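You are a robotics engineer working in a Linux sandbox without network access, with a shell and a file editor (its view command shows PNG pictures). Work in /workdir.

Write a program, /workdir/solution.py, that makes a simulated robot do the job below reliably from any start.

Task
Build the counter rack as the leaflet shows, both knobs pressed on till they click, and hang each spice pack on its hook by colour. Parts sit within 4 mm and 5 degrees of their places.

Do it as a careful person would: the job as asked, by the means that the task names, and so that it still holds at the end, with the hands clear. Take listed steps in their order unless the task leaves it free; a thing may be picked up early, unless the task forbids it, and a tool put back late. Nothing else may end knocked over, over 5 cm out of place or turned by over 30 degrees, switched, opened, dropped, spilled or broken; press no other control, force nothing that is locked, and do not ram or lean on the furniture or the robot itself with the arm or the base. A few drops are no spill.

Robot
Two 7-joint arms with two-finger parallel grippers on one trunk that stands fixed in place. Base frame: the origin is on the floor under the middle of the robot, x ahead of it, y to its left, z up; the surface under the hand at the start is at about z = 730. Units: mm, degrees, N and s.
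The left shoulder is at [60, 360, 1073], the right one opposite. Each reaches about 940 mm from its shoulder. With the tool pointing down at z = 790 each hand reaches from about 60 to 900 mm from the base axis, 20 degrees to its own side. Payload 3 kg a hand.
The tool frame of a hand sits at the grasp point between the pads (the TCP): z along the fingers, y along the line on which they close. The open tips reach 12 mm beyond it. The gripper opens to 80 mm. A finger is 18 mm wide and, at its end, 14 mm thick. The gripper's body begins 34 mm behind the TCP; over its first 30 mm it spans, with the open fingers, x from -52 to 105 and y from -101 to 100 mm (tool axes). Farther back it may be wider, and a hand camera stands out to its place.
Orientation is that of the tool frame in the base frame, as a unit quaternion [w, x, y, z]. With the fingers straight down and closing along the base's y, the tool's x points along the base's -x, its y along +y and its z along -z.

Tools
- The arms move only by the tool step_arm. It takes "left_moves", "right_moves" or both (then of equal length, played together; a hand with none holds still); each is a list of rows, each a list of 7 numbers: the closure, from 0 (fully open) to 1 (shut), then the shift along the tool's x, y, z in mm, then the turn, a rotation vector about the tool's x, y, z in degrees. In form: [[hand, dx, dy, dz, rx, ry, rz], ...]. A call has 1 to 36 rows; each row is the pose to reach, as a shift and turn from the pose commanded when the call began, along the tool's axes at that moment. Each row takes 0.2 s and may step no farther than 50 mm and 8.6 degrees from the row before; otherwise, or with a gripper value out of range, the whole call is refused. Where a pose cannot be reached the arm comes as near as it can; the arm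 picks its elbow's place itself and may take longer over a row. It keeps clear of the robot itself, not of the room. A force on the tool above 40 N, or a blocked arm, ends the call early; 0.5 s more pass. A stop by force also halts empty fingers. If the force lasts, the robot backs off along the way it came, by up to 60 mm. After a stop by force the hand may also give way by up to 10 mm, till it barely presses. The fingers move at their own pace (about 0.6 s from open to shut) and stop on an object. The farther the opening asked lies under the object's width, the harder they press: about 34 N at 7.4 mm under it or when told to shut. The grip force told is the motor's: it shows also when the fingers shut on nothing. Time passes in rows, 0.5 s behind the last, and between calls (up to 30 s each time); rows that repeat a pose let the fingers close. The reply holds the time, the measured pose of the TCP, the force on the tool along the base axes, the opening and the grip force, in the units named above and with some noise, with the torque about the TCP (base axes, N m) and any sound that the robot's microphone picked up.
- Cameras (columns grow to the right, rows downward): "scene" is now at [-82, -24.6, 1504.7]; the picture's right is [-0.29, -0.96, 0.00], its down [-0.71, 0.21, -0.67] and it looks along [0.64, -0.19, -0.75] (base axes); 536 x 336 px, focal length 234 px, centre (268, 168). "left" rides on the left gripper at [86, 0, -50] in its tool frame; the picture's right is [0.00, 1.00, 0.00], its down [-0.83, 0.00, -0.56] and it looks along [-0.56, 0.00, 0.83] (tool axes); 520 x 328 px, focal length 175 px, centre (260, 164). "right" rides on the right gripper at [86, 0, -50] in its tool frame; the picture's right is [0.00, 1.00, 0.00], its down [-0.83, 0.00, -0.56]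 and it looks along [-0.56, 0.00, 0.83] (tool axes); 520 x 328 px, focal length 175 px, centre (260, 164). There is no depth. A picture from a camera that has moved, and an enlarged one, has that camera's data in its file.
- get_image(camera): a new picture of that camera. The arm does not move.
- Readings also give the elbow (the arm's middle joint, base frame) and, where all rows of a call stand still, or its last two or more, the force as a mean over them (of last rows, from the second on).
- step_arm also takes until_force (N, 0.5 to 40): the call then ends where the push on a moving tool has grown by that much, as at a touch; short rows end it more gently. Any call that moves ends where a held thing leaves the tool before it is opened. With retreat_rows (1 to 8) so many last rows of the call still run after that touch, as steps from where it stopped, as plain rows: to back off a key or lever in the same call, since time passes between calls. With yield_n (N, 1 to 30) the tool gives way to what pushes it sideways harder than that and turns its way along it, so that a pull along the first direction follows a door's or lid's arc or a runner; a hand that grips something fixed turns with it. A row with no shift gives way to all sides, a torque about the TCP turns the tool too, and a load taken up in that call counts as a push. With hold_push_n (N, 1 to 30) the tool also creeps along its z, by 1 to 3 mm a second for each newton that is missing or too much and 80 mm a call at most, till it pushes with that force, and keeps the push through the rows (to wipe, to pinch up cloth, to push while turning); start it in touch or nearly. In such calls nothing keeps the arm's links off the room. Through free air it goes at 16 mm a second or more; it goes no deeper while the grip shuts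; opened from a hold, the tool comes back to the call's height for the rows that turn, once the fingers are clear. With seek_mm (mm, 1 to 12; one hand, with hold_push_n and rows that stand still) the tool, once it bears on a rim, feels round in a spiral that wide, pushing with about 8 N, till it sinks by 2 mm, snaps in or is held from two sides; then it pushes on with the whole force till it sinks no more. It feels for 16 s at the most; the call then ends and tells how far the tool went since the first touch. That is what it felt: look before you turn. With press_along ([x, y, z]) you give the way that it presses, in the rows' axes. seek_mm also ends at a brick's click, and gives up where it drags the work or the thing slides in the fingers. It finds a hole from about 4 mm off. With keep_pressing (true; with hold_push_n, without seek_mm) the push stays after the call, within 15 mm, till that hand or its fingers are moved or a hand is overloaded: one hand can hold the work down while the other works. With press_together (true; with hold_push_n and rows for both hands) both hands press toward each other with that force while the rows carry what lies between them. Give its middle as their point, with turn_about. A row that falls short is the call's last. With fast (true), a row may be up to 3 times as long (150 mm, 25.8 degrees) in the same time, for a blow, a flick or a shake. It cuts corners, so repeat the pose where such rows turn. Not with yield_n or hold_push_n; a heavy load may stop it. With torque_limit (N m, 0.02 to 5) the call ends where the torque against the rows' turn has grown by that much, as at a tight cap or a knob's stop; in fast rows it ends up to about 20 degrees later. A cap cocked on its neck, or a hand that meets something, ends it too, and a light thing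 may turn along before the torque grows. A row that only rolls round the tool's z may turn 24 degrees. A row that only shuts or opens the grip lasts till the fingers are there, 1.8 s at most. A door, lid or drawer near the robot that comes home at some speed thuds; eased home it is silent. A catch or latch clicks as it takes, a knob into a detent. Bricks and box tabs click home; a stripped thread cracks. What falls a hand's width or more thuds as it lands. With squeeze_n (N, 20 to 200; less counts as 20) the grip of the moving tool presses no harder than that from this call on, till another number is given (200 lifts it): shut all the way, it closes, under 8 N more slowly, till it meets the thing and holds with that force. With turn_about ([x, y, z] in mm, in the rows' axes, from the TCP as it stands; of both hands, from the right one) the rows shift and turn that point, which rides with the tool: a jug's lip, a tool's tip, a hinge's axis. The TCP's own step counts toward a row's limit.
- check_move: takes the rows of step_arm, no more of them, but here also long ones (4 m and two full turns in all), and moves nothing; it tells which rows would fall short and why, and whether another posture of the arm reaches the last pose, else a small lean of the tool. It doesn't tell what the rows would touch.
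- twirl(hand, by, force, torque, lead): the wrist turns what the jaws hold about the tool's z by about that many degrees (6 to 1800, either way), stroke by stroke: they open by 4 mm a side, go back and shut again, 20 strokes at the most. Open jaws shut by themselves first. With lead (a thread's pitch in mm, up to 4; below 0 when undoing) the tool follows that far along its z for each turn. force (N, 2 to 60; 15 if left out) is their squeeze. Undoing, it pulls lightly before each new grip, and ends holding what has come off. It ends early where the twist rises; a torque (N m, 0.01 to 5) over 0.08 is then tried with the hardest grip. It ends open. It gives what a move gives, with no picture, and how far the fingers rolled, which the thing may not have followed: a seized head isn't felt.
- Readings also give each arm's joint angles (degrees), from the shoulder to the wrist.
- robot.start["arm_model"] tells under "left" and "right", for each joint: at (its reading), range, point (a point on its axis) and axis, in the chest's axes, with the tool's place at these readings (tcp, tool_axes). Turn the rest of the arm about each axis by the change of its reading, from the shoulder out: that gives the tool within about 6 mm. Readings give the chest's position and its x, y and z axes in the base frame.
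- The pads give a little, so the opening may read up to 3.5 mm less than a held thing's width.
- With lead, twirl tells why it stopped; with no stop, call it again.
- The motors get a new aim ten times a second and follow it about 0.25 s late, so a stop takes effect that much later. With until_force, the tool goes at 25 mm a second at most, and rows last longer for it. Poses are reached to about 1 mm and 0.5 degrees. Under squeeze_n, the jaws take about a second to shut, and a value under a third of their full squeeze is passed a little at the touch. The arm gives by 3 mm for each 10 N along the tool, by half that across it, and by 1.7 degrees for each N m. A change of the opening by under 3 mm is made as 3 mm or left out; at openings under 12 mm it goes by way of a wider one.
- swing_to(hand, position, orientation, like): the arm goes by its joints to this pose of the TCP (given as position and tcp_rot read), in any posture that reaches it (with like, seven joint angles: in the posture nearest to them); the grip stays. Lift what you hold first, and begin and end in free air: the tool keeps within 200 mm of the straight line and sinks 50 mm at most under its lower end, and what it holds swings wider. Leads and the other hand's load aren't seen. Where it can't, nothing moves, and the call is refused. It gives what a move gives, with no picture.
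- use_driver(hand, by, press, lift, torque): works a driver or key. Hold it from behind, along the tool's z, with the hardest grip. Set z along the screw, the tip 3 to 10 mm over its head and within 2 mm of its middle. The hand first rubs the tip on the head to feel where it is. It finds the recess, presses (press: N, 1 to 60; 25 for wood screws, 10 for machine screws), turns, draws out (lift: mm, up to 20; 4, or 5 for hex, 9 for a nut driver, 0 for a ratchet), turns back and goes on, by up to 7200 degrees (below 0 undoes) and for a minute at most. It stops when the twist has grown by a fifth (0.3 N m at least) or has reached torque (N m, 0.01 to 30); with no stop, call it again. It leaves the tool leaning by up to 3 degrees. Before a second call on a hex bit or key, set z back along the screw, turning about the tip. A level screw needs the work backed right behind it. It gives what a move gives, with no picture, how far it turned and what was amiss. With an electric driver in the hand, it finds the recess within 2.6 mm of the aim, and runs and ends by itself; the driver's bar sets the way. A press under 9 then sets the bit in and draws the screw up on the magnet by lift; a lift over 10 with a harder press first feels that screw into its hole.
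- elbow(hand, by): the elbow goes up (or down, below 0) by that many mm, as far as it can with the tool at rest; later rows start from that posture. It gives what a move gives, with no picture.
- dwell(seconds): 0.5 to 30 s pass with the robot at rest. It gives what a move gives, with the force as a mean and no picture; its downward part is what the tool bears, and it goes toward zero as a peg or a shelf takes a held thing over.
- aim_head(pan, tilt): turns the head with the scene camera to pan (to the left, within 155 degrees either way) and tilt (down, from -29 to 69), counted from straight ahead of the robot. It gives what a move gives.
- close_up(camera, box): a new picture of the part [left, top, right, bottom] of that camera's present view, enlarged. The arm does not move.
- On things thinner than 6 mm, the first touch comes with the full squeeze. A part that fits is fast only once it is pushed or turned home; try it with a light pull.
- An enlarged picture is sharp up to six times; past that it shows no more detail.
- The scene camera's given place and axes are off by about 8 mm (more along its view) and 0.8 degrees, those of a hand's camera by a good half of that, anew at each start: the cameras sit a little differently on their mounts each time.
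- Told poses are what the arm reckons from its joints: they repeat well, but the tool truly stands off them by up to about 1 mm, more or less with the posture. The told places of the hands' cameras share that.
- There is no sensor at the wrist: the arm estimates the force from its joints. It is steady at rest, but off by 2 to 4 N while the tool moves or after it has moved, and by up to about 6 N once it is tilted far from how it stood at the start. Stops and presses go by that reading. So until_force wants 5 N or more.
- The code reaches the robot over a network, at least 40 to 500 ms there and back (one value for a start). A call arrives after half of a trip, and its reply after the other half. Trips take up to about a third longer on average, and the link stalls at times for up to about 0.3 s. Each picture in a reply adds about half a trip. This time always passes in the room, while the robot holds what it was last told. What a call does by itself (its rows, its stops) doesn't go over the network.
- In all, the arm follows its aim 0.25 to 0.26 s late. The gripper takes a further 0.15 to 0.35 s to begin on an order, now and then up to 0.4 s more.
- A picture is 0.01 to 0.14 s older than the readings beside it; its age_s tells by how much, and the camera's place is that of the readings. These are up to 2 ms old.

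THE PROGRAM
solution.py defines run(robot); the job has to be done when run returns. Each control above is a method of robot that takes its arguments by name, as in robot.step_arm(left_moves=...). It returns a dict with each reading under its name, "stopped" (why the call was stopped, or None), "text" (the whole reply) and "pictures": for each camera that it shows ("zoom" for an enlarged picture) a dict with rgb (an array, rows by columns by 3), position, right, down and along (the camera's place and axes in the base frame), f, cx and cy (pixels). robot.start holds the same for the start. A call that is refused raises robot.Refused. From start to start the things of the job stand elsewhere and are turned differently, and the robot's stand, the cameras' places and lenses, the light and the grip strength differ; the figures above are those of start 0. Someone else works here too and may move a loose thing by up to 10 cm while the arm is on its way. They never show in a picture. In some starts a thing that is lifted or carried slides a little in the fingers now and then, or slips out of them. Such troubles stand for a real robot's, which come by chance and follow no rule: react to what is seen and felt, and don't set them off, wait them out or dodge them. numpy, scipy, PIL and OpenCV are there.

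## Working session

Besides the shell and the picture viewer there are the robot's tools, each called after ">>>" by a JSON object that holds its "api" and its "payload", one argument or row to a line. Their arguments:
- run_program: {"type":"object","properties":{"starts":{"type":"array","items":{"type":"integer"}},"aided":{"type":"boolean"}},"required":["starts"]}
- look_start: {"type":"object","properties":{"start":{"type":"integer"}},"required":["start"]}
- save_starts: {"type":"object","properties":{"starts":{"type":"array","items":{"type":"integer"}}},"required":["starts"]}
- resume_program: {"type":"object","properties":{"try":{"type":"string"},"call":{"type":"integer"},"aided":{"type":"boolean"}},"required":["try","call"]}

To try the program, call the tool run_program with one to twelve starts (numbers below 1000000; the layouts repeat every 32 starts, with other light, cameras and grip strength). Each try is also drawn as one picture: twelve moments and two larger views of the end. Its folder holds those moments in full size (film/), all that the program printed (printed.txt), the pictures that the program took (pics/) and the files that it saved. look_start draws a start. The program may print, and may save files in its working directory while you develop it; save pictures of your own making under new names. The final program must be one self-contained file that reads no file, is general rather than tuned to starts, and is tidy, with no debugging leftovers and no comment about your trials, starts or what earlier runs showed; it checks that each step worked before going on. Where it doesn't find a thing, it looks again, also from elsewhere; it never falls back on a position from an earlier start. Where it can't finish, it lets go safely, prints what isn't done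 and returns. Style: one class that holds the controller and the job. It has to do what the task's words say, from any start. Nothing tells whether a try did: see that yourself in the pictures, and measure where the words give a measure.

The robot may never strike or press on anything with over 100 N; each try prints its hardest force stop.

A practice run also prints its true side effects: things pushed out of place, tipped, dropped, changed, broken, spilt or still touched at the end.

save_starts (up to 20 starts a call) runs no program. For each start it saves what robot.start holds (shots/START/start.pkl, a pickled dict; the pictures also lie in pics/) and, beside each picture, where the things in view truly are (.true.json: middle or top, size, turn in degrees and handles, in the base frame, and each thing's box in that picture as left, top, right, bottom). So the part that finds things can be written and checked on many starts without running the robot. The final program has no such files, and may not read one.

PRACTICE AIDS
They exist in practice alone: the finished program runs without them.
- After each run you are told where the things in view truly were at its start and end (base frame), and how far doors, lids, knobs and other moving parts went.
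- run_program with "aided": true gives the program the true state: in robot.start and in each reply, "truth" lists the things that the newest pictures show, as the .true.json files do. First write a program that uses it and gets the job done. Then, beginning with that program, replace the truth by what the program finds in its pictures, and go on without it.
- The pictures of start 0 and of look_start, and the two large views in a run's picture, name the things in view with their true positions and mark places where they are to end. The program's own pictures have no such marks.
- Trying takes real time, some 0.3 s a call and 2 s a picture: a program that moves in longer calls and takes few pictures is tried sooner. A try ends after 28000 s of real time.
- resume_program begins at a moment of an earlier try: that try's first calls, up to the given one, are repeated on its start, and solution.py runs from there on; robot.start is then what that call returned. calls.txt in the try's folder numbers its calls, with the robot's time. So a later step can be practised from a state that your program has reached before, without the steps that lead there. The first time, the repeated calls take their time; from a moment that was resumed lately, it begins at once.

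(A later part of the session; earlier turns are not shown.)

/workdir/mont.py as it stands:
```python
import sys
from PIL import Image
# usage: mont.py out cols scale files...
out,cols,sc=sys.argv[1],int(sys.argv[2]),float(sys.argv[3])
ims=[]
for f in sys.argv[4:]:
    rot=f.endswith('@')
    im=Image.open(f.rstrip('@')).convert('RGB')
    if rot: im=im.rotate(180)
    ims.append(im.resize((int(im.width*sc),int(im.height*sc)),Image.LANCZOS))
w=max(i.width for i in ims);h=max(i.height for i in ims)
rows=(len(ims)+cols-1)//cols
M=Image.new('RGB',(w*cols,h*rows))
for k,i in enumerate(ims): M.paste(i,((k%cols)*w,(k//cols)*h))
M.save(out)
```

>>> {"api": "run_program", "payload": {
  "starts": [0,7,8,15]
}}

```text
start 0: the program ran to its end; ended at 883 s after 604 calls; force stops 0; side effects: none; picture: runs/016_start0/film.png
truly, at the start (base frame, mm): rack post middle [620.0, -65.0, 833.0], turned -90.0 degrees; rack post middle [620.0, -495.0, 833.0], turned -90.0 degrees; hook rail middle [396.0, -280.0, 765.0], turned -90.0 degrees; display hook middle [531.0, -55.0, 756.0], turned -90.0 degrees; pepper pack middle [460.0, -520.0, 802.0], turned -90.0 degrees; display hook middle [445.0, 26.0, 745.0], turned 13.0 degrees; turmeric pack middle [550.0, -520.0, 802.0], turned -90.0 degrees; display hook middle [556.0, 0.0, 753.0], turned -36.0 degrees; chilli pack middle [460.0, -608.0, 802.0], turned -90.0 degrees; display hook middle [506.0, 136.0, 745.0], turned -115.0 degrees; cinnamon pack middle [550.0, -608.0, 802.0], turned -90.0 degrees; card sign middle [655.0, -280.0, 767.0], turned -90.0 degrees; post knob middle [393.0, -25.0, 750.0], turned 77.0 degrees; post knob middle [331.0, -415.0, 750.0], turned -167.0 degrees; kitchen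 scale tare button middle [664.0, 345.0, 779.0], slid to -0.0 (shut 0.0, open 2.0); rack foot middle [548.0, -280.0, 763.0], turned -90.0 degrees
truly, at the end (base frame, mm): rack post middle [574.0, -140.0, 838.0], turned -73.0 degrees; rack post middle [574.0, -420.0, 838.0], turned -51.0 degrees; hook rail middle [574.0, -280.0, 921.0], turned -90.0 degrees; display hook middle [544.0, -184.0, 918.0], turned -90.0 degrees; pepper pack middle [540.0, -183.0, 870.0], turned -90.0 degrees; display hook middle [544.0, -312.0, 918.0], turned -90.0 degrees; turmeric pack middle [544.0, -248.0, 871.0], turned -90.0 degrees; display hook middle [544.0, -248.0, 918.0], turned -90.0 degrees; chilli pack middle [542.0, -312.0, 871.0], turned -90.0 degrees; display hook middle [543.0, -376.0, 918.0], turned -90.0 degrees; cinnamon pack middle [542.0, -375.0, 871.0], turned -89.0 degrees; card sign middle [580.0, -280.0, 948.0], turned -90.0 degrees; post knob middle [573.0, -420.0, 930.0], turned 68.0 degrees; post knob middle [573.0, -140.0, 930.0], turned -16.0 degrees
truly, parts that move: kitchen scale tare button slides from 0 (shut) to 2 (open) mm: -0 at the start, -0 to -0 on the way, -0 at the end
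The rack is built and the packs hang on it.
1229s cpu 107 miss post; green pack: green pack does not sit right; green pack: part is not where it was seen; green pack: fingers met something on way to part; yellow pack: part slipped out of fingers; sign: part is not where it was seen

start 7: the program ran to its end; ended at 838 s after 544 calls; force stops 1, the hardest at 40 N; side effects: none; picture: runs/016_start7/film.png
truly, at the start (base frame, mm): rack post middle [570.0, -65.0, 833.0], turned -90.0 degrees; rack post middle [570.0, -495.0, 833.0], turned -90.0 degrees; hook rail middle [376.0, -287.0, 761.0], turned 85.0 degrees; display hook middle [481.0, -55.0, 756.0], turned -90.0 degrees; pepper pack middle [410.0, -520.0, 802.0], turned -90.0 degrees; display hook middle [396.0, 0.0, 756.0], turned -90.0 degrees; turmeric pack middle [500.0, -520.0, 802.0], turned -90.0 degrees; display hook middle [507.0, 31.0, 745.0], turned 111.0 degrees; chilli pack middle [410.0, -608.0, 802.0], turned -90.0 degrees; display hook middle [432.0, 74.0, 745.0], turned -88.0 degrees; cinnamon pack middle [500.0, -608.0, 802.0], turned -90.0 degrees; card sign middle [605.0, -280.0, 767.0], turned -90.0 degrees; rack foot middle [498.0, -280.0, 763.0], turned -90.0 degrees; counter rack work board middle [455.0, -280.0, 753.0], turned -90.0 degrees; counter rack leaflet middle [784.0, -285.0, 863.0], turned -85.0 degrees; kitchen scale tare button middle [614.0, 345.0, 779.0], slid to -0.0 (shut 0.0, open 2.0)
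truly, at the end (base frame, mm): rack post middle [525.0, -140.0, 838.0], turned 38.0 degrees; rack post middle [524.0, -420.0, 838.0], turned 29.0 degrees; hook rail middle [523.0, -281.0, 921.0], turned -90.0 degrees; display hook middle [493.0, -185.0, 918.0], turned -90.0 degrees; pepper pack middle [492.0, -185.0, 871.0], turned -90.0 degrees; display hook middle [493.0, -249.0, 918.0], turned -90.0 degrees; turmeric pack middle [491.0, -249.0, 871.0], turned -90.0 degrees; display hook middle [493.0, -312.0, 918.0], turned -90.0 degrees; chilli pack middle [491.0, -313.0, 871.0], turned -90.0 degrees; display hook middle [493.0, -376.0, 918.0], turned -90.0 degrees; cinnamon pack middle [492.0, -377.0, 871.0], turned -90.0 degrees; card sign middle [529.0, -281.0, 948.0], turned -90.0 degrees; post knob middle [523.0, -140.0, 930.0], turned 62.0 degrees; post knob middle [523.0, -420.0, 930.0], turned 93.0 degrees; label card middle [600.0, 705.0, 761.0], its own corners [[565.0, 736.0, 760.0], [584.0, 661.0, 760.0], [635.0, 673.0, 760.0], [616.0, 749.0, 760.0]], 100% lying open
truly, parts that move: kitchen scale tare button slides from 0 (shut) to 2 (open) mm: -0 at the start, -0 to -0 on the way, -0 at the end
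The rack is built and the packs hang on it.
1194s cpu 119

start 8: the program ran to its end; ended at 1853 s after 1127 calls; force stops 0; side effects: none; picture: runs/016_start8/film.png
truly, at the start (base frame, mm): rack post middle [670.0, -115.0, 833.0], turned -90.0 degrees; rack post middle [670.0, -545.0, 833.0], turned -90.0 degrees; hook rail middle [438.0, -261.0, 765.0], turned -83.0 degrees; display hook middle [567.0, -79.0, 748.0], turned -124.0 degrees; pepper pack middle [510.0, -570.0, 802.0], turned -90.0 degrees; display hook middle [435.0, -22.0, 745.0], turned -12.0 degrees; turmeric pack middle [600.0, -570.0, 802.0], turned -90.0 degrees; display hook middle [540.0, -18.0, 745.0], turned -91.0 degrees; chilli pack middle [510.0, -658.0, 802.0], turned -90.0 degrees; display hook middle [492.0, 80.0, 745.0], turned 162.0 degrees; cinnamon pack middle [600.0, -658.0, 802.0], turned -90.0 degrees; card sign middle [705.0, -330.0, 767.0], turned -90.0 degrees; post knob middle [379.0, -66.0, 750.0], turned 171.0 degrees; post knob middle [397.0, -564.0, 750.0], turned -84.0 degrees; counter rack work board middle [555.0, -330.0, 753.0], turned -90.0 degrees; rack foot middle [598.0, -330.0, 763.0], turned -90.0 degrees
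truly, at the end (base frame, mm): rack post middle [625.0, -190.0, 837.0], turned -12.0 degrees; rack post middle [624.0, -470.0, 838.0], turned -10.0 degrees; hook rail middle [625.0, -331.0, 921.0], turned -90.0 degrees; display hook middle [595.0, -363.0, 920.0], turned -89.0 degrees; pepper pack middle [594.0, -234.0, 871.0], turned -89.0 degrees; display hook middle [595.0, -299.0, 918.0], turned -90.0 degrees; turmeric pack middle [595.0, -298.0, 871.0], turned -90.0 degrees; display hook middle [595.0, -235.0, 918.0], turned -90.0 degrees; chilli pack middle [510.0, -658.0, 802.0], turned -90.0 degrees; display hook middle [595.0, -427.0, 920.0], turned -90.0 degrees; cinnamon pack middle [600.0, -658.0, 802.0], turned -90.0 degrees; card sign middle [705.0, -488.0, 767.0], turned -90.0 degrees; post knob middle [624.0, -470.0, 930.0], turned 168.0 degrees; counter rack leaflet middle [873.0, -363.0, 863.0], turned -93.0 degrees; rack foot middle [598.0, -330.0, 763.0], turned -90.0 degrees; counter rack work board middle [555.0, -330.0, 753.0], turned -90.0 degrees
truly, parts that move: kitchen scale tare button slides from 0 (shut) to 2 (open) mm: -0 at the start, -0 to -0 on the way, -0 at the end
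Traceback (most recent call last):
  File "solution.py", line 1818, in run
    try: s.build()
         ~~~~~~~^^
  File "solution.py", line 1654, in build
    step()
    ~~~~^^
  File "solution.py", line 1702, in <lambda>
    old = getattr(RackBuilder, name); setattr(RackBuilder, name, lambda self, *a, **k: f(old, self, *a, **k))
                                                                                       ~^^^^^^^^^^^^^^^^^^^^
  File "solution.py", line 1797, in _step
    if len(_S.events) > MAXEV: raise KeyError('too many events')
                               ^^^^^^^^^^^^^^^^^^^^^^^^^^^^^^^^^
KeyError: 'too many events'

2276s cpu 176 laid hook r; laid hook r; yellow pack: yellow pack does not sit right; yellow pack: part is not where it was seen; yellow pack: part is not to be found; yellow pack: part is not to be found; yellow pack: part is not to be found; yellow pack: part is not to be found; yellow pack: part is not to be found; yellow pack: part is not to be found; yellow pack: part is not to be found; yellow pack: part is not to be found; yellow pack: part is not to be found

start 15: the program ran to its end; ended at 1020 s after 597 calls; force stops 1, the hardest at 45 N; side effects: none; picture: runs/016_start15/film.png
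truly, at the start (base frame, mm): rack post middle [520.0, -15.0, 833.0], turned -90.0 degrees; rack post middle [520.0, -445.0, 833.0], turned -90.0 degrees; hook rail middle [329.0, -171.0, 757.0], turned -88.0 degrees; display hook middle [431.0, -5.0, 756.0], turned -90.0 degrees; pepper pack middle [360.0, -470.0, 802.0], turned -90.0 degrees; display hook middle [346.0, 50.0, 756.0], turned -90.0 degrees; turmeric pack middle [450.0, -470.0, 802.0], turned -90.0 degrees; display hook middle [467.0, 71.0, 745.0], turned -75.0 degrees; chilli pack middle [360.0, -558.0, 802.0], turned -90.0 degrees; display hook middle [366.0, 177.0, 745.0], turned 173.0 degrees; cinnamon pack middle [450.0, -558.0, 802.0], turned -90.0 degrees; card sign middle [555.0, -230.0, 767.0], turned -90.0 degrees; post knob middle [313.0, 13.0, 750.0], turned 42.0 degrees; counter rack leaflet middle [711.0, -257.0, 863.0], turned -89.0 degrees; rack foot middle [447.0, -230.0, 763.0], turned -90.0 degrees; counter rack work board middle [405.0, -230.0, 753.0], turned -90.0 degrees
truly, at the end (base frame, mm): rack post middle [475.0, -90.0, 837.0], turned -103.0 degrees; rack post middle [475.0, -370.0, 837.0], turned -79.0 degrees; hook rail middle [476.0, -230.0, 921.0], turned -90.0 degrees; display hook middle [431.0, -5.0, 756.0], turned -90.0 degrees; pepper pack middle [360.0, -471.0, 802.0], turned -90.0 degrees; display hook middle [346.0, 50.0, 756.0], turned -90.0 degrees; turmeric pack middle [450.0, -470.0, 802.0], turned -90.0 degrees; display hook middle [467.0, 71.0, 745.0], turned -75.0 degrees; chilli pack middle [360.0, -558.0, 802.0], turned -90.0 degrees; display hook middle [366.0, 177.0, 745.0], turned 173.0 degrees; cinnamon pack middle [450.0, -558.0, 802.0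], turned -90.0 degrees; card sign middle [556.0, -388.0, 767.0], turned -90.0 degrees; post knob middle [313.0, 13.0, 750.0], turned 42.0 degrees; post knob middle [274.0, -371.0, 750.0], turned -96.0 degrees; jar lid middle [890.0, 380.0, 869.0], turned -90.0 degrees; kitchen scale tare button middle [564.0, 395.0, 779.0], slid to -0.0 (shut 0.0, open 2.0)
truly, parts that move: kitchen scale tare button slides from 0 (shut) to 2 (open) mm: -0 at the start, -0 to -0 on the way, -0 at the end
Traceback (most recent call last):
  File "solution.py", line 1818, in run
    try: s.build()
         ~~~~~~~^^
  File "solution.py", line 1654, in build
    step()
    ~~~~^^
  File "solution.py", line 1702, in <lambda>
    old = getattr(RackBuilder, name); setattr(RackBuilder, name, lambda self, *a, **k: f(old, self, *a, **k))
                                                                                       ~^^^^^^^^^^^^^^^^^^^^
  File "solution.py", line 1797, in _step
    if len(_S.events) > MAXEV: raise KeyError('too many events')
                               ^^^^^^^^^^^^^^^^^^^^^^^^^^^^^^^^^
KeyError: 'too many events'

1293s cpu 142 draw_out_sign: part is not to be found; left knob: hand met something; left knob: part is not to be found; left knob: part is not to be found; left knob: part is not to be found; left knob: hand met something; short; short; left knob: arm fell short; short; left knob: hand met something; left knob: hand met something; left knob: hand met something
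```

```bash
cd /workdir; sed -n '/===== sign/,$p' runs/016_start7/log.txt | cut -c1-170; grep -B6 -A6 "passed its limit" runs/016_start7/log.txt | cut -c1-190
```

```text
1114 c510 ===== sign
1124 c515   search sign 0.56 [ 106.3 -158.2  -0.9][-0.  0.5 0.2]
1124 c515 locate d090 sign
1124 c515 plan seat 81 0.4s right w 2 [ 106.8 -193.4   53. ] y90 l[0. 0.] 20 39 -> [ 37.3 -35.2 233.6] y90 l[0. 0.] 12 7
1130 c518   measure d091 0.85 [] 2 free [-0.1  0.4 -0.  -0.3  0.   0.3] base 
1135 c522   grip 1.6 [0.2, -1.3, -0.1] [ -12.   29.    0.  125.   -1.   27. -101.]
1143 c525   measure d092 0.88 [87, 87, 82] 2 hand [-0.2  0.6 -0.4 -0.1  0.   0.1] base [-3.7 -0.5  1.2  0.2 -0.3  0. ]
1148 c528   measure d093 0.84 [84, 83, 60] 2 hand [-0.5 -0.2  1.4  0.4  0.2  0.1] base [-3.4 -0.2  0.4  0.1 -0.1 -0.2]
1162 c531     step_arm  stopped in row 5 (right hand): the force on the tool changed by as muc  [-0.9, -1.4, 0.2] [ 35.1 -35.8 233.6] y90 l[-0. -0.]
1162 c531   press True 10.0 from [ 0.1 -0.1 24. ] to [ 0.9  0.3 -1.3] [-0.9, -1.4, 0.2]
1168 c535   measure d094 0.82 [] 2 free [-3.3 -0.4 -0.3  0.4 -0.8 -0.1] base [-4.2 -0.4  0.8  0.2  0.   0.3]
1168 c535   offset sign 0.67 [-1.4 -0.1 -2.3  0.  -1.1 -0.1]
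1168 c535 ===== review
1188 c543   measure d095 0.75 [] 4 free [-2.4  1.2 -0.3  1.  -1.3 -8.9] base [-2.7  0.6  1.   0.2 -0.2 -0.1]
1188 c543   offset left knob 0.55 [-0.6 -1.  -1.9 -1.5  0.7 -0.1]
1188 c543   measure d096 0.96 [] 4 free [-3.5  0.1  0.  -0.   0.9  1.8] base [-3.3  0.1  0.7  0.2 -0.4  0.1]
1188 c543   offset right knob 0.36 [-0.  -0.2 -1.4  0.6  0.7  0.2]
1188 c543   measure d097 0.63 [] 4 free [-6.4 -1.1  0.6 -0.1 -1.   0.2] base [-4.4 -1.  -1.2  0.2 -1.7 -0.8]
1188 c543   offset green pack 0.44 [-1.2  0.7  0.1  0.7  2.  -0.4]
1188 c543   measure d098 0.68 [] 4 free [-3.  -0.6 -2.2 -0.  -0.6  0.6] base [-4.7  0.3  0.3 -0.5 -0.2 -1.3]
1188 c543   offset yellow pack 1.10 [ 3.9 -1.4 -3.8 -0.  -1.4  1.3]
1188 c543   measure d099 0.75 [] 4 free [-4.6  0.6 -0.  -0.5 -0.3 -1.2] base [-4.7  0.1 -0.8 -0.  -3.8 -0.8]
1188 c543   offset red pack 0.47 [ 1.9 -0.1  0.1 -0.3 -1.2 -0.3]
1189 c543   measure d100 0.76 [] 4 free [-5.5  0.9 -0.6  0.2  0.3 -0.3] base [-5.1  0.  -1.  -0.4 -2.3 -0.1]
1189 c543   offset blue pack 0.62 [-2.4  0.1 -1.2 -0.3  0.7  0. ]
1189 c543   measure d101 0.90 [] 4 free [-4.5  0.1  1.7 -0.1 -3.  -0.1] base [-4.1 -0.1  0.8 -0.1 -0.2  0. ]
1189 c543   offset sign 0.83 [-1.7  0.1 -1.2 -0.1 -4.2 -0.2]
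 410 c150 ===== rail
 417 c155   search rail 0.71 [-121.3  -7.2  18.3][175.1 -19.3 -0. ]
 417 c155 locate d024 rail
 418 c155 plan seat 84 0.9s right w 28 [-122.8   -5.    18.4] y90 l[-14.   4.] 46 56 -> [ 27.5  -2.1 179.7] y-90 l[15. -0.] 38 23
 421 c156     travel [-121.     1.6   44.8] y90 l[-14.   4.] [0.8 0.3] [-26.  14.  36. 158. -53.  27. -29.] [ 15.  10.  -1. 160. -37.  21. -40.] 
 423 c158   measure d025 0.78 [] 2 free [-0.4  0.3  0.1 -0.1 -1.6  0.1] base 
 428 c164     step_arm  stopped in row 1 (right hand): the force on the tool passed its limit   [-0.2, 0.5, -0.8] [-123.2   -4.1   19. ] y89 l[-14.   3.]
 428 c164   grip 27.4 [-0.2, 0.5, -0.8] [-23.  19.  30. 156. -66.  25. -19.]
 440 c166     travel [ 27.5  -2.1 232.7] y-90 l[15.  0.] [1.2 0.6] [-43.  -8.  48. 141.  30.  47.  74.] [  5.  -5.   0. 141.  22.  45.  80.] 
 442 c168   measure d026 0.89 [89, 89, 89] 2 hand [ 0.1  0.7  2.9 -0.2  1.4  0.5] base [-0.   1.  -0.1 -0.   0.  -0.1]
 446 c171   measure d027 0.90 [90, 90, 90] 2 hand [ 0.  -0.  -0.  -0.3  0.1 -0. ] base [-0.1  1.1 -0.3 -0.   0.  -0. ]
 454 c172     step_arm  stopped in row 20 (right hand): the force on the tool changed by as mu  [-1.1, 0.6, -0.6] [ 27.7  -2.  182. ] y-90 l[14.  0.]
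 454 c172   press True 10.0 from [ 0.3  0.1 32.5] to [ 1.  -0.2 -0.2] [-1.1, 0.6, -0.6]
```

```bash
cd /workdir && sed -n '/===== green pack/,/===== red/p' runs/016_start0/log.txt | cut -c1-170;  sed -n '/===== sign/,/===== review/p' runs/016_start0/log.txt | cut -c1-170
```

```text
 753 c349 ===== green pack
 762 c354   search pepper 0.70 [ -88.2 -240.1  -1.1][-179.5  0.2  0.1]
 762 c354 locate d059 pepper
 763 c354 plan seat 46 0.4s right w 2.4 [ -88.5 -259.   123.9] y90 l[-0. -0.] 20.4 9 -> [ -3.4  76.5 196. ] y90 l[-0.  0.] 12.4 37
 767 c357   measure d060 0.77 [] 2 free [ 0.4 -1.2  0.  -0.  -0.5 -0.3] base 
 771 c360   grip 1.9 [-1.8, -2.5, 0.5] [  -8.    5.  -16.  150.    3.   25. -117.]
 786 c364   measure d061 0.78 [78, 77, 64] 2 hand [-1.7  0.9 -0.9  0.5 -0.4  0.3] base [ 0.6  0.8 -1.3  0.2 -0.6  0.1]
 795 c368   measure d062 0.78 [78, 77, 64] 2 hand [ 0.1  0.1  0.  -0.  -0.   0. ] base [ 0.4  0.4 -0.8  0.3 -0.7  0.1]
 801 c369   thread True [0.6 0.3 0.5] [0.1, -0.1, 0.2]
 806 c373   measure d063 0.70 [] 2 free [-0.2 -0.  -0.6 -0.4 -1.3  1.3] base [-2.5  1.1 -0.9 -0.5 -1.6 -1.3]
 806 c373   offset green pack 1.05 [-4.2  0.5 -0.8  0.4  1.2  1.2]
 817 c380   measure d064 0.69 [] 4 free [-2.6  0.8 -1.1  0.   0.4 -0.3] base [-2.   0.7 -0.9  0.7 -2.  -1.3]
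 817 c380   offset green pack 0.92 [-3.6  0.5 -1.   0.4  0.8  0.9]
 817 c380 TROUBLE RuntimeError('the green pack does not sit right')
 819 c381 ===== review
 832 c388     travel [132.5 103.2 307.9] y-141 l[-4.  5.] [0.4 0.2] [ -13.   26.   37.   91.  -17.   74. -192.] [  17.   21.   -0.   92.   -2.   72. -201.] 
 833 c389   measure d065 0.92 [] 4 free [-1.8  0.1 -0.4 -0.2  1.5 -0.8] base [-1.  -0.4 -0.3  0.1 -0.2  0. ]
 833 c389   offset left knob 0.23 [-0.2  0.  -0.9 -0.9  0.   0.4]
 834 c389   measure d066 0.94 [] 4 free [-1.1 -0.5  0.3  0.6 -0.   1.3] base [-1.  -0.5 -0.   0.1  0.1  0.1]
 834 c389   offset right knob 0.22 [-0.1 -0.3 -0.8 -0.4  0.4 -0.2]
 834 c389   measure d067 0.81 [] 4 free [-2.4  0.1 -1.1  1.3 -2.6 -1.2] base [-1.3 -0.3 -0.3 -0.1 -0.   0. ]
 834 c389   offset hook 1 0.54 [-1.   0.  -0.5 -0.5 -2.5 -0.8]
 835 c389   measure d068 0.83 [] 4 free [-1.4 -0.2  0.9 -0.1  1.5 -0.8] base [-1.2 -0.2 -0.2 -0.1 -0.1  0. ]
 835 c389   offset hook 2 0.38 [-0.  -0.1  0.7 -1.3  1.2 -0.8]
 835 c389   measure d069 0.87 [] 4 free [-1.  -0.5  0.2 -0.1 -0.1  0.4] base [-1.1 -0.2 -0.1 -0.1 -0.1  0. ]
 835 c389   offset hook 3 0.32 [ 0.   0.4  0.2  1.6 -0.   0.1]
 835 c389   measure d070 0.90 [] 4 free [-1.2 -0.3  0.3 -0.6  1.2  0.3] base [-1.  -0.3 -0.1 -0.1  0.   0. ]
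 835 c389   offset hook 4 0.10 [ 0.2  0.2  0.3 -0.  -0.   0. ]
 835 c389 ===== green pack
 839 c391     travel [ 50.5 132.9 286.3] y-140 l[ 5. -6.] [0.1 0.1] [ -21.    6.   43.  122.   -2.   46. -197.] [  21.    4.    0.  122.    4.   46. -201.] 
 843 c394   search pepper 0.44 [ 2. 94.3 67.1][-178.6  1.9  0.4]
 844 c394 locate d071 pepper
 844 c394   lose pepper [ 1.1 94.6 70. ][-179.1  0.8  0.4]
 844 c394 TROUBLE RuntimeError('the part is not where it was seen')
 845 c395 ===== green pack
 852 c400   search pepper 0.45 [ 0. 95.2 69.2][ 0.4 -1.4 -0.9]
 861 c405   search pepper 0.51 [-1.3 94.2 68.9][ 1.3 -0.7 -0.5]
 861 c405 locate d072 pepper
 861 c405 survey d073 [ 0.3 95.  20. ] missing []
 869 c410   search pepper 0.52 [ 0.1 94.9 67.4][ 1.5 -1.5 -0.3]
 869 c410 locate d074 pepper
 870 c410 plan seat 97 0.1s right w 2.4 [ -2.7  76.4 192.4] y91 l[-0. -1.] 20.4 60 -> [ -3.4  76.5 196. ] y90 l[0. 0.] 12.4 37
 873 c413   measure d075 0.71 [] 2 free [-0.2  1.6  0.  -0.3  0.4 -0.9] base 
 877 c415     step_arm  stopped in row 5 (right hand): the force on the tool changed by as muc  [-0.3, -1.1, 2.2] [ -2.7  79.  205.9] y91 l[-0. -1.]
 877 c415 TROUBLE RuntimeError('the fingers met something on the way to the part')
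 879 c416 ===== green pack
 887 c421   search pepper 0.53 [-2.3 94.3 69.4][ 1.3 -0.6 -0.6]
 887 c421 locate d076 pepper
 888 c421 plan seat 87 0.4s right w 2.4 [ -3.1  76.6 194.6] y91 l[-1. -1.] 20.4 50 -> [ -3.4  76.5 196. ] y90 l[0. 0.] 12.4 37
 893 c424   measure d077 0.68 [] 2 free [ 0.8  0.7 -0.  -0.3 -0.8 -0.8] base 
 897 c427   grip 1.6 [-0.4, -0.5, 0.5] [ -5.   5.  23. 135.  -6.  39. -68.]
 900 c429   measure d078 0.69 [68, 68, 54] 2 hand [ 0.2  0.2  0.7 -0.1 -0.3 -0.1] base [-2.7  1.3 -1.1 -0.6 -2.  -1.2]
 903 c430   thread True [ 0.1  0.5 -0.4] [-2.1, -1.1, -0.7]
 908 c434   measure d079 0.68 [] 2 free [-0.9 -0.8 -1.2  0.1 -0.9 -0.2] base [-2.6  1.3 -1.3 -0.3 -1.  -1.9]
 908 c434   offset green pack 0.28 [ 0.  -0.7 -2.2 -0.2 -0.8 -0.3]
 908 c434 ===== yellow pack
 916 c439   search turmeric 0.69 [  2.7 -239.2  0.1][ 0.3 -0.5 0.1]
 916 c439 locate d080 turmeric
 917 c439 plan seat 48 0.2s right w 2.4 [   1.7 -258.3  125. ] y90 l[ 0. -1.] 20.4 8 -> [ -3.5  12.7 195.4] y90 l[0. 0.] 12.4 40
 921 c442   measure d081 0.76 [] 2 free [-0.4 -0.5  0.1  0.1  0.4 -0.8] base 
 925 c445   grip 1.6 [0.1, 0.2, 1.4] [ -23.   15.    2.  133.   -1.   32. -110.]
 927 c446   lose turmeric [  0.9 -239.4  48.3][-0. -0.  0.2]
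 927 c446     step_arm  stopped in row 4 (right hand): the held thing left the tool; the comma  [-0.2, -0.8, 0.5] [   0.8 -258.8  173.3] y90 l[ 0. -0.]
 927 c446 TROUBLE RuntimeError('the part slipped out of the fingers')
 928 c447 ===== review
 950 c456   measure d082 0.91 [] 4 free [-1.9  0.1 -0.5  0.7  1.   1.5] base [-1.3 -0.1  0.3  0.1 -0.4  0. ]
 950 c456   offset left knob 0.41 [ 0.1  0.  -1.7  0.1  0.3 -0.3]
 950 c456   measure d083 0.95 [] 4 free [-1.7 -0.3 -0.   0.4 -0.3 -2.2] base [-1.5 -0.5 -0.2  0.2 -0.1  0. ]
 950 c456   offset right knob 0.25 [ 0.  -0.2 -1.  -0.7  0.6  0.3]
 950 c456   measure d084 0.86 [] 4 free [-2.5  0.1  0.1  0.2  0.2 -0.4] base [-1.7 -0.1  0.1  0.1 -0.1  0. ]
 950 c456   offset hook 2 0.19 [-0.6  0.  -0.2 -0.9 -0.2 -0.3]
 950 c456   measure d085 0.87 [] 4 free [-2.5  0.1  0.2  0.2  0.2 -0.2] base [-1.7 -0.1  0.   0.1 -0.1  0. ]
 950 c456   offset hook 3 0.39 [-0.8  0.8  0.1  1.9  0.3 -0.5]
 951 c456   measure d086 0.89 [] 4 free [-2.6  0.  -0.2  0.3  0.   0.3] base [-1.7 -0.   0.   0.1 -0.   0. ]
 951 c456   offset hook 4 0.29 [-0.4  0.3 -0.2  0.8 -1.2  0.1]
 951 c456   measure d087 0.74 [] 4 free [-1.9  1.  -0.5 -0.4 -0.7  0.5] base [-2.7  0.4 -1.4 -0.1 -2.9 -1.5]
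 951 c456   offset green pack 0.32 [ 0.8 -0.1 -1.3 -0.5 -1.5  0.1]
 951 c456 ===== yellow pack
 963 c461   search turmeric 0.63 [  4.5 -240.   0.4][ 1. -1.8 0.1]
 963 c461 survey d088 [   0.9 -239.6   20. ] missing []
 971 c466   search turmeric 0.70 [  4. -237.8  -0.4][ 0.4 -1.  1.3]
 971 c466 locate d089 turmeric
 971 c466 plan seat 49 0.2s right w 2.4 [   2.  -259.6  124.2] y90 l[ 1. -1.] 20.4 9 -> [ -3.5  12.7 195.4] y90 l[0. 0.] 12.4 40
 975 c469   measure d090 0.75 [] 2 free [-1.5 -0.7  0.1 -1.3  0.8 -0.7] base 
 979 c472   grip 1.6 [-0.9, -0.6, -0.4] [ -16.   15.   -4.  134.    2.   31. -112.]
 991 c476   measure d091 0.76 [76, 76, 66] 2 hand [-0.2  0.4  1.2 -0.  -0.6 -0.4] base [-2.1  0.9 -1.4  0.6 -1.8  0.6]
 997 c480   measure d092 0.78 [78, 67, 61] 2 hand [ 0.2  0.1 -0.4 -0.  -0.1  0.2] base [-1.9  0.9 -1.2  0.3 -1.7  0.8]
1002 c482   thread True [ 0.8  0.2 -0.1] [-1.7, 0.2, 0.9]
1007 c486   measure d093 0.74 [] 2 free [ 0.1  1.6  0.2  0.6 -0.6  0.4] base [-3.   1.9 -1.5 -0.5 -2.4 -1.5]
1007 c486   offset yellow pack 0.83 [ 3.3  0.2 -0.6  0.1 -0.9  0.4]
1022 c494   measure d094 0.78 [] 4 free [-2.9  0.3 -2.   0.2  0.1 -0.3] base [-3.2 -0.  -2.6  0.3 -5.7 -0.5]
1022 c494   offset yellow pack 0.91 [ 3.6  0.4  0.   0.3 -0.7  0.2]
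1022 c494 ===== red pack
1120 c551 ===== sign
1130 c556   search sign 0.44 [ 106.6 -159.  -0.3][-179.7  0.3  -0.1]
1130 c556 locate d105 sign
1130 c556   lose sign [ 106.9 -158.6  -1. ][180.  -0.4 -0.1]
1130 c556 TROUBLE RuntimeError('the part is not where it was seen')
1131 c557 ===== sign
1140 c562   search sign 0.50 [ 107.2 -158.7  -0.9][-0.3 0.4 0.7]
1147 c567   search sign 0.51 [ 106. -159.  -0.3][0.2 0.6 0.2]
1147 c567 locate d106 sign
1147 c567 survey d107 [ 107.1 -158.7   20. ] missing []
1156 c572   search sign 0.56 [ 106.9 -158.8  -0.5][ 0.2 0. -0. ]
1156 c572 locate d108 sign
1157 c572 plan seat 78 0.4s right w 2 [ 107.2 -243.8   53.5] y90 l[-0.  0.] 20 37 -> [ 37.3 -85.3 233.8] y90 l[0. 0.] 12 7
1161 c575   measure d109 0.87 [] 2 free [ 0.  -0.2  0.1  0.1 -0.6 -0.1] base 
1166 c578   grip 1.6 [-1.3, 0.4, 1.4] [ -16.   36.    0.  112.    0.   32. -106.]
1174 c581   measure d110 0.86 [86, 86, 62] 2 hand [ 0.   0.7  0.   0.7  0.1 -0.2] base [-3.4  0.3  0.1  0.1 -0.3 -0. ]
1183 c587   measure d111 0.84 [84, 84, 84] 2 hand [-0.7  0.1  0.4  0.1  0.1 -0. ] base [-3.5  0.6  0.3 -0.  -0.1 -0.1]
1195 c590   press True 10.0 from [ 0.2  0.1 23.8] to [ 1.  -0.2 -1.4] [-0.3, -0.6, 6.5]
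1202 c594   measure d112 0.75 [] 2 free [-1.9 -0.  -0.5  0.2 -0.4 -0. ] base [-3.   1.1  0.4  0.  -0.1 -0.2]
1202 c594   offset sign 0.66 [-1.5 -0.7 -2.1  0.1 -0.4  0. ]
1202 c594 ===== review
```

```bash
cd /workdir && grep -v "measure" runs/016_start15/log.txt | cut -c1-230 | awk 'NR>6 && NR<62' | grep -v elbow;  echo ...; sed -n '/===== left knob/,$p' runs/016_start15/log.txt | grep -v "measure\|offset\|elbow" | cut -c1-330 | head -50
```

```text
  65 c22 feel 0
  65 c22 calibrate right 6 [-0. -0.  0. -0.  0. -0.] [ 447.4 -229.7  745.8   -0.     0.    -0. ] [ 11.1 -27.5]
  75 c26 calibrate scene 3 [-0.3 -1.  -2.9 -0.1  0.   0.1] [ 447.4 -229.7  745.8   -0.     0.    -0. ] [ 13.8 -28.7]
  75 c26 ===== draw_out_sign
  88 c31   search pepper 0.68 [ -87.4 -240.5  -1.7][-178.8  0.  -0.2]
  89 c31   search turmeric 0.66 [  4.8 -241.  -0.8][ 1.2 -1.1 -0.2]
  89 c31   search chilli 0.66 [ -83.6 -330.8  -0.3][ 1.6 -2.4 -1.1]
  90 c31   search cinnamon 0.74 [  3.9 -331.2  -0.7][ 1.2 -0.5 -1.2]
  90 c31   search sign 0.21 [ 103.9 -342.2  32.3][179.9 45.8 179.6]
  91 c31   search post 0.82 [ 72.1 -214.4  -0.9][0.3 0.3 0.3]
  92 c31   search hook 0.51 [ 172.6 -228.6  11.2][ -91.5  1.3 -167.7]
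  93 c31 survey d001 [ -45. -270.   20.] missing ['post', 'rail', 'knob', 'knob', 'hook', 'hook', 'hook', 'sign']
 109 c36   search rail 0.78 [-119.2  58.2  14.5][ 2.4 -0.4 -0.1]
 110 c36 survey d002 [-45.   0.  20.] missing ['post', 'knob', 'knob', 'hook', 'hook', 'hook', 'sign']
 124 c41   search sign 0.23 [-242.6 231.5  48.2][ 0. -20.4 179.9]
 124 c41   search post 0.85 [ 73.3 214.  -0.6][ 5.2 -0.1 -0. ]
 125 c41   search hook 0.73 [ 42.1 306.5 12.7][ 15.4 -21.4 -2.5]
 125 c41   search hook 0.65 [ 7.7 223.3 15.3][-0.5 0. -4.8]
 126 c41   search hook 0.59 [-78.3 283.4 15.9][-0.1 1.4 27.6]
 126 c41 survey d003 [-45. 290.  20.] missing ['knob', 'knob', 'sign']
 139 c46 survey d004 [-160.  200.   20.] missing ['knob', 'knob', 'sign']
 153 c51 survey d005 [ 50. 200.  20.] missing ['knob', 'knob', 'sign']
 165 c56 survey d006 [-160.  400.   20.] missing ['knob', 'knob', 'sign']
 181 c61 survey d007 [ 50. 400.  20.] missing ['knob', 'knob', 'sign']
 192 c65     travel [-89.7 123.3 289.1] y-121 l[ 7. -4.] [1.3 0.3] [  78.  -36.  -38.  154.  -26.   50. -180.] [  40.  -29.    0.  155.    4.   46. -202.] 
 195 c66 survey d008 [-160.    0.   20.] missing ['knob', 'knob', 'sign']
 201 c68     travel [166.9  80.5 289.2] y-147 l[ 4. -7.] [1.  0.4] [  76.   11.  -57.  118.   15.   49. -203.] [  20.    6.    0.  119.    2.   48. -194.] 
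 206 c70     travel [  54.9 -141.9  289.1] y91 l[-8. -0.] [1.1 0.5] [ 49. -23. -46. 141. -28.  59. -69.] [  1. -16.  -0. 141. -10.  55. -84.] 
 209 c71 survey d009 [50.  0. 20.] missing ['knob', 'knob', 'sign']
 224 c77 survey d010 [-160. -200.   20.] missing ['knob', 'knob', 'sign']
 275 c82 survey d011 [  50. -200.   20.] missing ['knob', 'knob', 'sign']
 279 c83     travel [-112.  -533.6  289.1] y109 l[-8. -3.] [2.6 0.2] [ -11.  -15.  -43.  138.  -17.   47. -151.] [ -55.  -11.   -0.  139.   -3.   44. -162.] 
 291 c88 survey d012 [-160. -400.   20.] missing ['knob', 'knob', 'sign']
 299 c93   search sign 0.30 [ 101.7 -322.8  37.8][-179.8  43.4 -179.5]
 299 c93 survey d013 [  50. -400.   20.] missing ['knob', 'knob', 'sign']
 299 c93 TROUBLE RuntimeError('the part is not to be found')
 301 c94 ===== draw_out_sign
 308 c99   search sign 0.31 [ -41.9 -447.2  11. ][89.8 7.3 6.5]
 309 c99 survey d014 [ -45. -270.   20.] missing ['knob', 'knob', 'sign']
 318 c104   search sign 0.61 [99.6 7.3 32.5][-179.7  22.3  -0.8]
 318 c104 survey d015 [-45.   0.  20.] missing ['knob', 'knob']
 322 c106     travel [  2.4 156.1 289.1] y108 l[-8. -3.] [2.2 0.6] [ -2.  -9.  40. 132.  -2.  58. -70.] [ 39.  -7.  -0. 132.  -9.  58. -65.] 
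 325 c108     travel [ 94.1 318.5 289.2] y-170 l[ 1. -8.] [1.8 0.5] [   6.   23.   44.  101.  -25.   58. -132.] [  44.   17.   -0.  103.   -5.   53. -143.] 
 327 c109 survey d016 [-45. 290.  20.] missing ['knob', 'knob']
 335 c114   search sign 0.60 [107.7 -0.7 -2.3][-0.2 0.7 -0.1]
 335 c114 locate d017 sign
 337 c114 plan seat 221 1.4s right w 2 [108.5  34.4  51.6] y90 l[-0.  1.] 20 74 -> [ 108.5 -122.9   51.6] y90 l[-0.  1.] 12 112
 346 c119   grip 1.5 [-0.4, 1.8, 0.1] [ -9.  28.  24. 130. -25.  27. -54.]
 358 c123 ===== left post
 362 c125     travel [143.  151.2 289.2] y137 l[-6. -6.] [1.1 0.3] [-14.  14.  47. 112. -21.  58. -93.] [  30.   10.   -0.  112.   -9.   56. -102.] 
 365 c127     travel [148.  270.9 289.2] y-144 l[ 5. -7.] [0.5 0.3] [ -12.   31.   58.  100.  -31.   58. -160.] [  37.   19.   -0.  101.   -0.   52. -179.] 
 367 c128   search post 0.82 [ 72.4 214.4 -1.7][4.8 0.1 0. ]
 367 c128 locate d019 post
 367 c128 plan seat 20 0.2s right w 14 [ 72.7 214.4 155.3] y-174 l[-0.  0.] 32 9 -> [ 27.5 140.  161. ] y172 l[0. 0.] 24 12
...
 524 c215 ===== left knob
 533 c219     travel [  41.7 -382.4  289.1] y127 l[-6. -5.] [1.8 0.3] [-162.   14.  134.  137.  -18.   47. -143.] [ -30.   -9.   -0.  137.   -5.   45. -153.] 
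 538 c222     travel [-252.7 -443.7  309.1] y39 l[ 4. -5.] [1.9 0.3] [-164.   96.  121.  147.  -61.  108.  -51.] [ -70.  -35.    0.  154.    6.   63. -112.] 
 539 c223 survey d035 [ -45. -270.   20.] missing ['knob', 'knob']
 552 c227     travel [ -31.3 -141.4  289.1] y94 l[-8. -1.] [1.1 0.4] [-158.   34.  160.  155.  -22.   59.  -78.] [  2. -32.  -0. 156. -10.  56. -87.] 
 556 c229     step_arm  stopped in row 15 (right hand): the force on the tool passed its limit  [-0.6, 3.0, 4.4] [  5.6 -48.1 195.7] y139 l[-0. 22.]
 556 c229 TROUBLE RuntimeError('the hand met something')
 558 c230 ===== review
 568 c235     travel [-36.1 -74.4 289.1] y62 l[-7.  4.] [1.8 0.1] [-26. -36.  36. 152.  15.  64. -66.] [ 12. -29.  -0. 152.  -7.  62. -47.] 
 575 c240 ===== left knob
 583 c245 survey d037 [ -45. -270.   20.] missing ['knob', 'knob']
 591 c250 survey d038 [-45.   0.  20.] missing ['knob', 'knob']
 594 c252     travel [ 91.3 250.2 289.2] y163 l[-2. -8.] [2.6 0.1] [   2.   13.   40.  112.  -19.   55. -111.] [  40.   11.   -0.  112.   -8.   54. -118.] 
 597 c254     travel [  3.9 423.3 289.2] y-111 l[ 7. -3.] [0.6 0.3] [   8.   31.   55.   98.  -28.   58. -178.] [  54.   20.    0.   99.    2.   53. -196.] 
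 598 c255 survey d039 [-45. 290.  20.] missing ['knob', 'knob']
 601 c257     travel [-127.1  338.1  289.1] y-105 l[ 8. -2.] [1.9 0.2] [ -12.   -9.   72.  130.   15.   47. -206.] [  60.   -3.    0.  130.    3.   45. -197.] 
 605 c260     travel [-21.5 168.9 289.1] y166 l[-2. -8.] [1.4 0.1] [  -2.  -17.   42.  140.    6.   48. -131.] [  41.  -12.   -0.  140.   -9.   49. -120.] 
 606 c261 survey d040 [-160.  200.   20.] missing ['knob', 'knob']
 614 c266 survey d041 [ 50. 200.  20.] missing ['knob', 'knob']
 621 c269     travel [-36.5 330.  289.1] y149 l[-4. -7.] [1.6 0.2] [  7.  11.  50. 115. -19.  59. -83.] [ 55.   7.  -0. 115.  -9.  57. -89.] 
 627 c273 survey d042 [-160.  400.   20.] missing ['knob', 'knob']
 635 c278 survey d043 [ 50. 400.  20.] missing ['knob', 'knob']
 643 c283 survey d044 [-160.    0.   20.] missing ['knob', 'knob']
 650 c288 survey d045 [50.  0. 20.] missing ['knob', 'knob']
 660 c294 survey d046 [-160. -200.   20.] missing ['knob', 'knob']
 669 c299 survey d047 [  50. -200.   20.] missing ['knob', 'knob']
 672 c300     travel [ -89.2 -523.   289.1] y119 l[-7. -4.] [0.5 0.2] [   2.  -18.  -54.  138.  -22.   47. -156.] [ -52.  -11.   -0.  138.   -2.   44. -170.] 
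 682 c305 survey d048 [-160. -400.   20.] missing ['knob', 'knob']
 693 c310 survey d049 [  50. -400.   20.] missing ['knob', 'knob']
 693 c310 TROUBLE RuntimeError('the part is not to be found')
 694 c311 ===== left knob
 703 c316 survey d050 [ -45. -270.   20.] missing ['knob', 'knob']
 713 c321 survey d051 [-45.   0.  20.] missing ['knob', 'knob']
 716 c323     travel [ 38.8 175.4 289.1] y125 l[-7. -5.] [2.8 0.5] [ -6.  -2.  44. 126.  -8.  57. -83.] [ 38.  -1.  -0. 126. -10.  56. -82.] 
 720 c325     travel [ 78.5 360.1 289.2] y-152 l[ 4. -7.] [1.3 0.6] [   4.   29.   51.   98.  -30.   58. -145.] [  47.   20.   -0.   99.   -3.   54. -160.] 
 721 c326 survey d052 [-45. 290.  20.] missing ['knob', 'knob']
 725 c328     travel [-69.2 309.1 289.1] y-131 l[ 6. -5.] [1.1 0.5] [ -16.   -6.   69.  129.    7.   46. -179.] [  54.   -2.   -0.  129.   -1.   45. -174.] 
 732 c332 survey d053 [-160.  200.   20.] missing ['knob', 'knob']
 742 c337 survey d054 [ 50. 200.  20.] missing ['knob', 'knob']
 749 c341     travel [-141.8  540.8  289.1] y-99 l[ 8. -1.] [1.4 0.7] [  33.   36.   47.   87.  -27.   61. -177.] [  70.   27.    0.   88.    2.   57. -193.] 
 751 c342 survey d055 [-160.  400.   20.] missing ['knob', 'knob']
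 761 c347 survey d056 [ 50. 400.  20.] missing ['knob', 'knob']
 772 c352 survey d057 [-160.    0.   20.] missing ['knob', 'knob']
 781 c357 survey d058 [50.  0. 20.] missing ['knob', 'knob']
 785 c359     travel [-100.4 -328.9  289.1] y114 l[-7. -3.] [1.3 0.4] [   3.  -45.  -35.  159.  -35.   59. -121.] [ -33.  -38.   -0.  161.   -6.   50. -143.] 
 790 c361     travel [ 110.6 -200.6  309.2] y179 l[0. 6.] [1.5 0.2] [  38.   -4.  -45.  124.   -4.   66. -184.] [  -8.   -3.   -0.  124.   -1.   66. -187.] 
 791 c362 survey d059 [-160. -200.   20.] missing ['knob', 'knob']
 795 c364     travel [ 188.9 -170.7  289.2] y-169 l[ 2. -8.] [1.3 0.3] [  38.    5.  -43.  122.    8.   48. -200.] [  -5.    4.    0.  122.    3.   47. -197.] 
 799 c366     travel [  53.2 -342.   289.1] y90 l[-8. -0.] [1.2 0.6] [ 23. -13. -46. 135. -21.  53. -99.] [ -23.   -9.   -0.  136.  -10.   51. -108.] 
 801 c367 survey d060 [  50. -200.   20.] missing ['knob', 'knob']
```

```bash
cd /workdir && head -8 runs/016_start15/log.txt | cut -c1-200; python mont.py /tmp/a.png 1 0.9 runs/016_start15/d004_survey.jpg runs/016_start15/d002_survey.jpg runs/016_start15/d001_survey.jpg
```

```text
  14 c6 foot [ 460.2 -238.2  740.     0.     0.    -0.7]
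  19 c7     travel [ -9.2 -37.9 259.1] y-84 l[15.  2.] [1.  0.2] [-28. -24.  35. 151.  35.  55.  67.] [  7. -20.   0. 152.  20.  49.  79.] 
  25 c9     travel [ -3.2 117.3 241.9] y32 l[-17.  27.] [1.  0.1] [-12.  16.  45. 115.  -8.  86.   8.] [ 31.  11.   0. 115.  -0.  85.  -0.] 
  34 c13     travel [ 11.4 102.8 245.3] y122 l[-24. -15.] [1.3 0.4] [ -3.  -5.  39. 138. -31.  53. -64.] [ 38.  -4.  -1. 138. -35.  55. -61.] 
  46 c18 calibrate right 6 [ 0.7  1.5  1.9 -0.2  0.2 -0.2] [ 447.4 -229.7  745.8   -0.     0.    -0. ] [ 11.1 -27.5]
  62 c21     step_arm  stopped in row 21 (right hand): the force on the tool changed by as mu  [-0.2, 0.1, 0.7] [-0.3  0.3 22.5] y-0 l[0. 0.]
  65 c22 feel 0
  65 c22 calibrate right 6 [-0. -0.  0. -0.  0. -0.] [ 447.4 -229.7  745.8   -0.     0.    -0. ] [ 11.1 -27.5]
```

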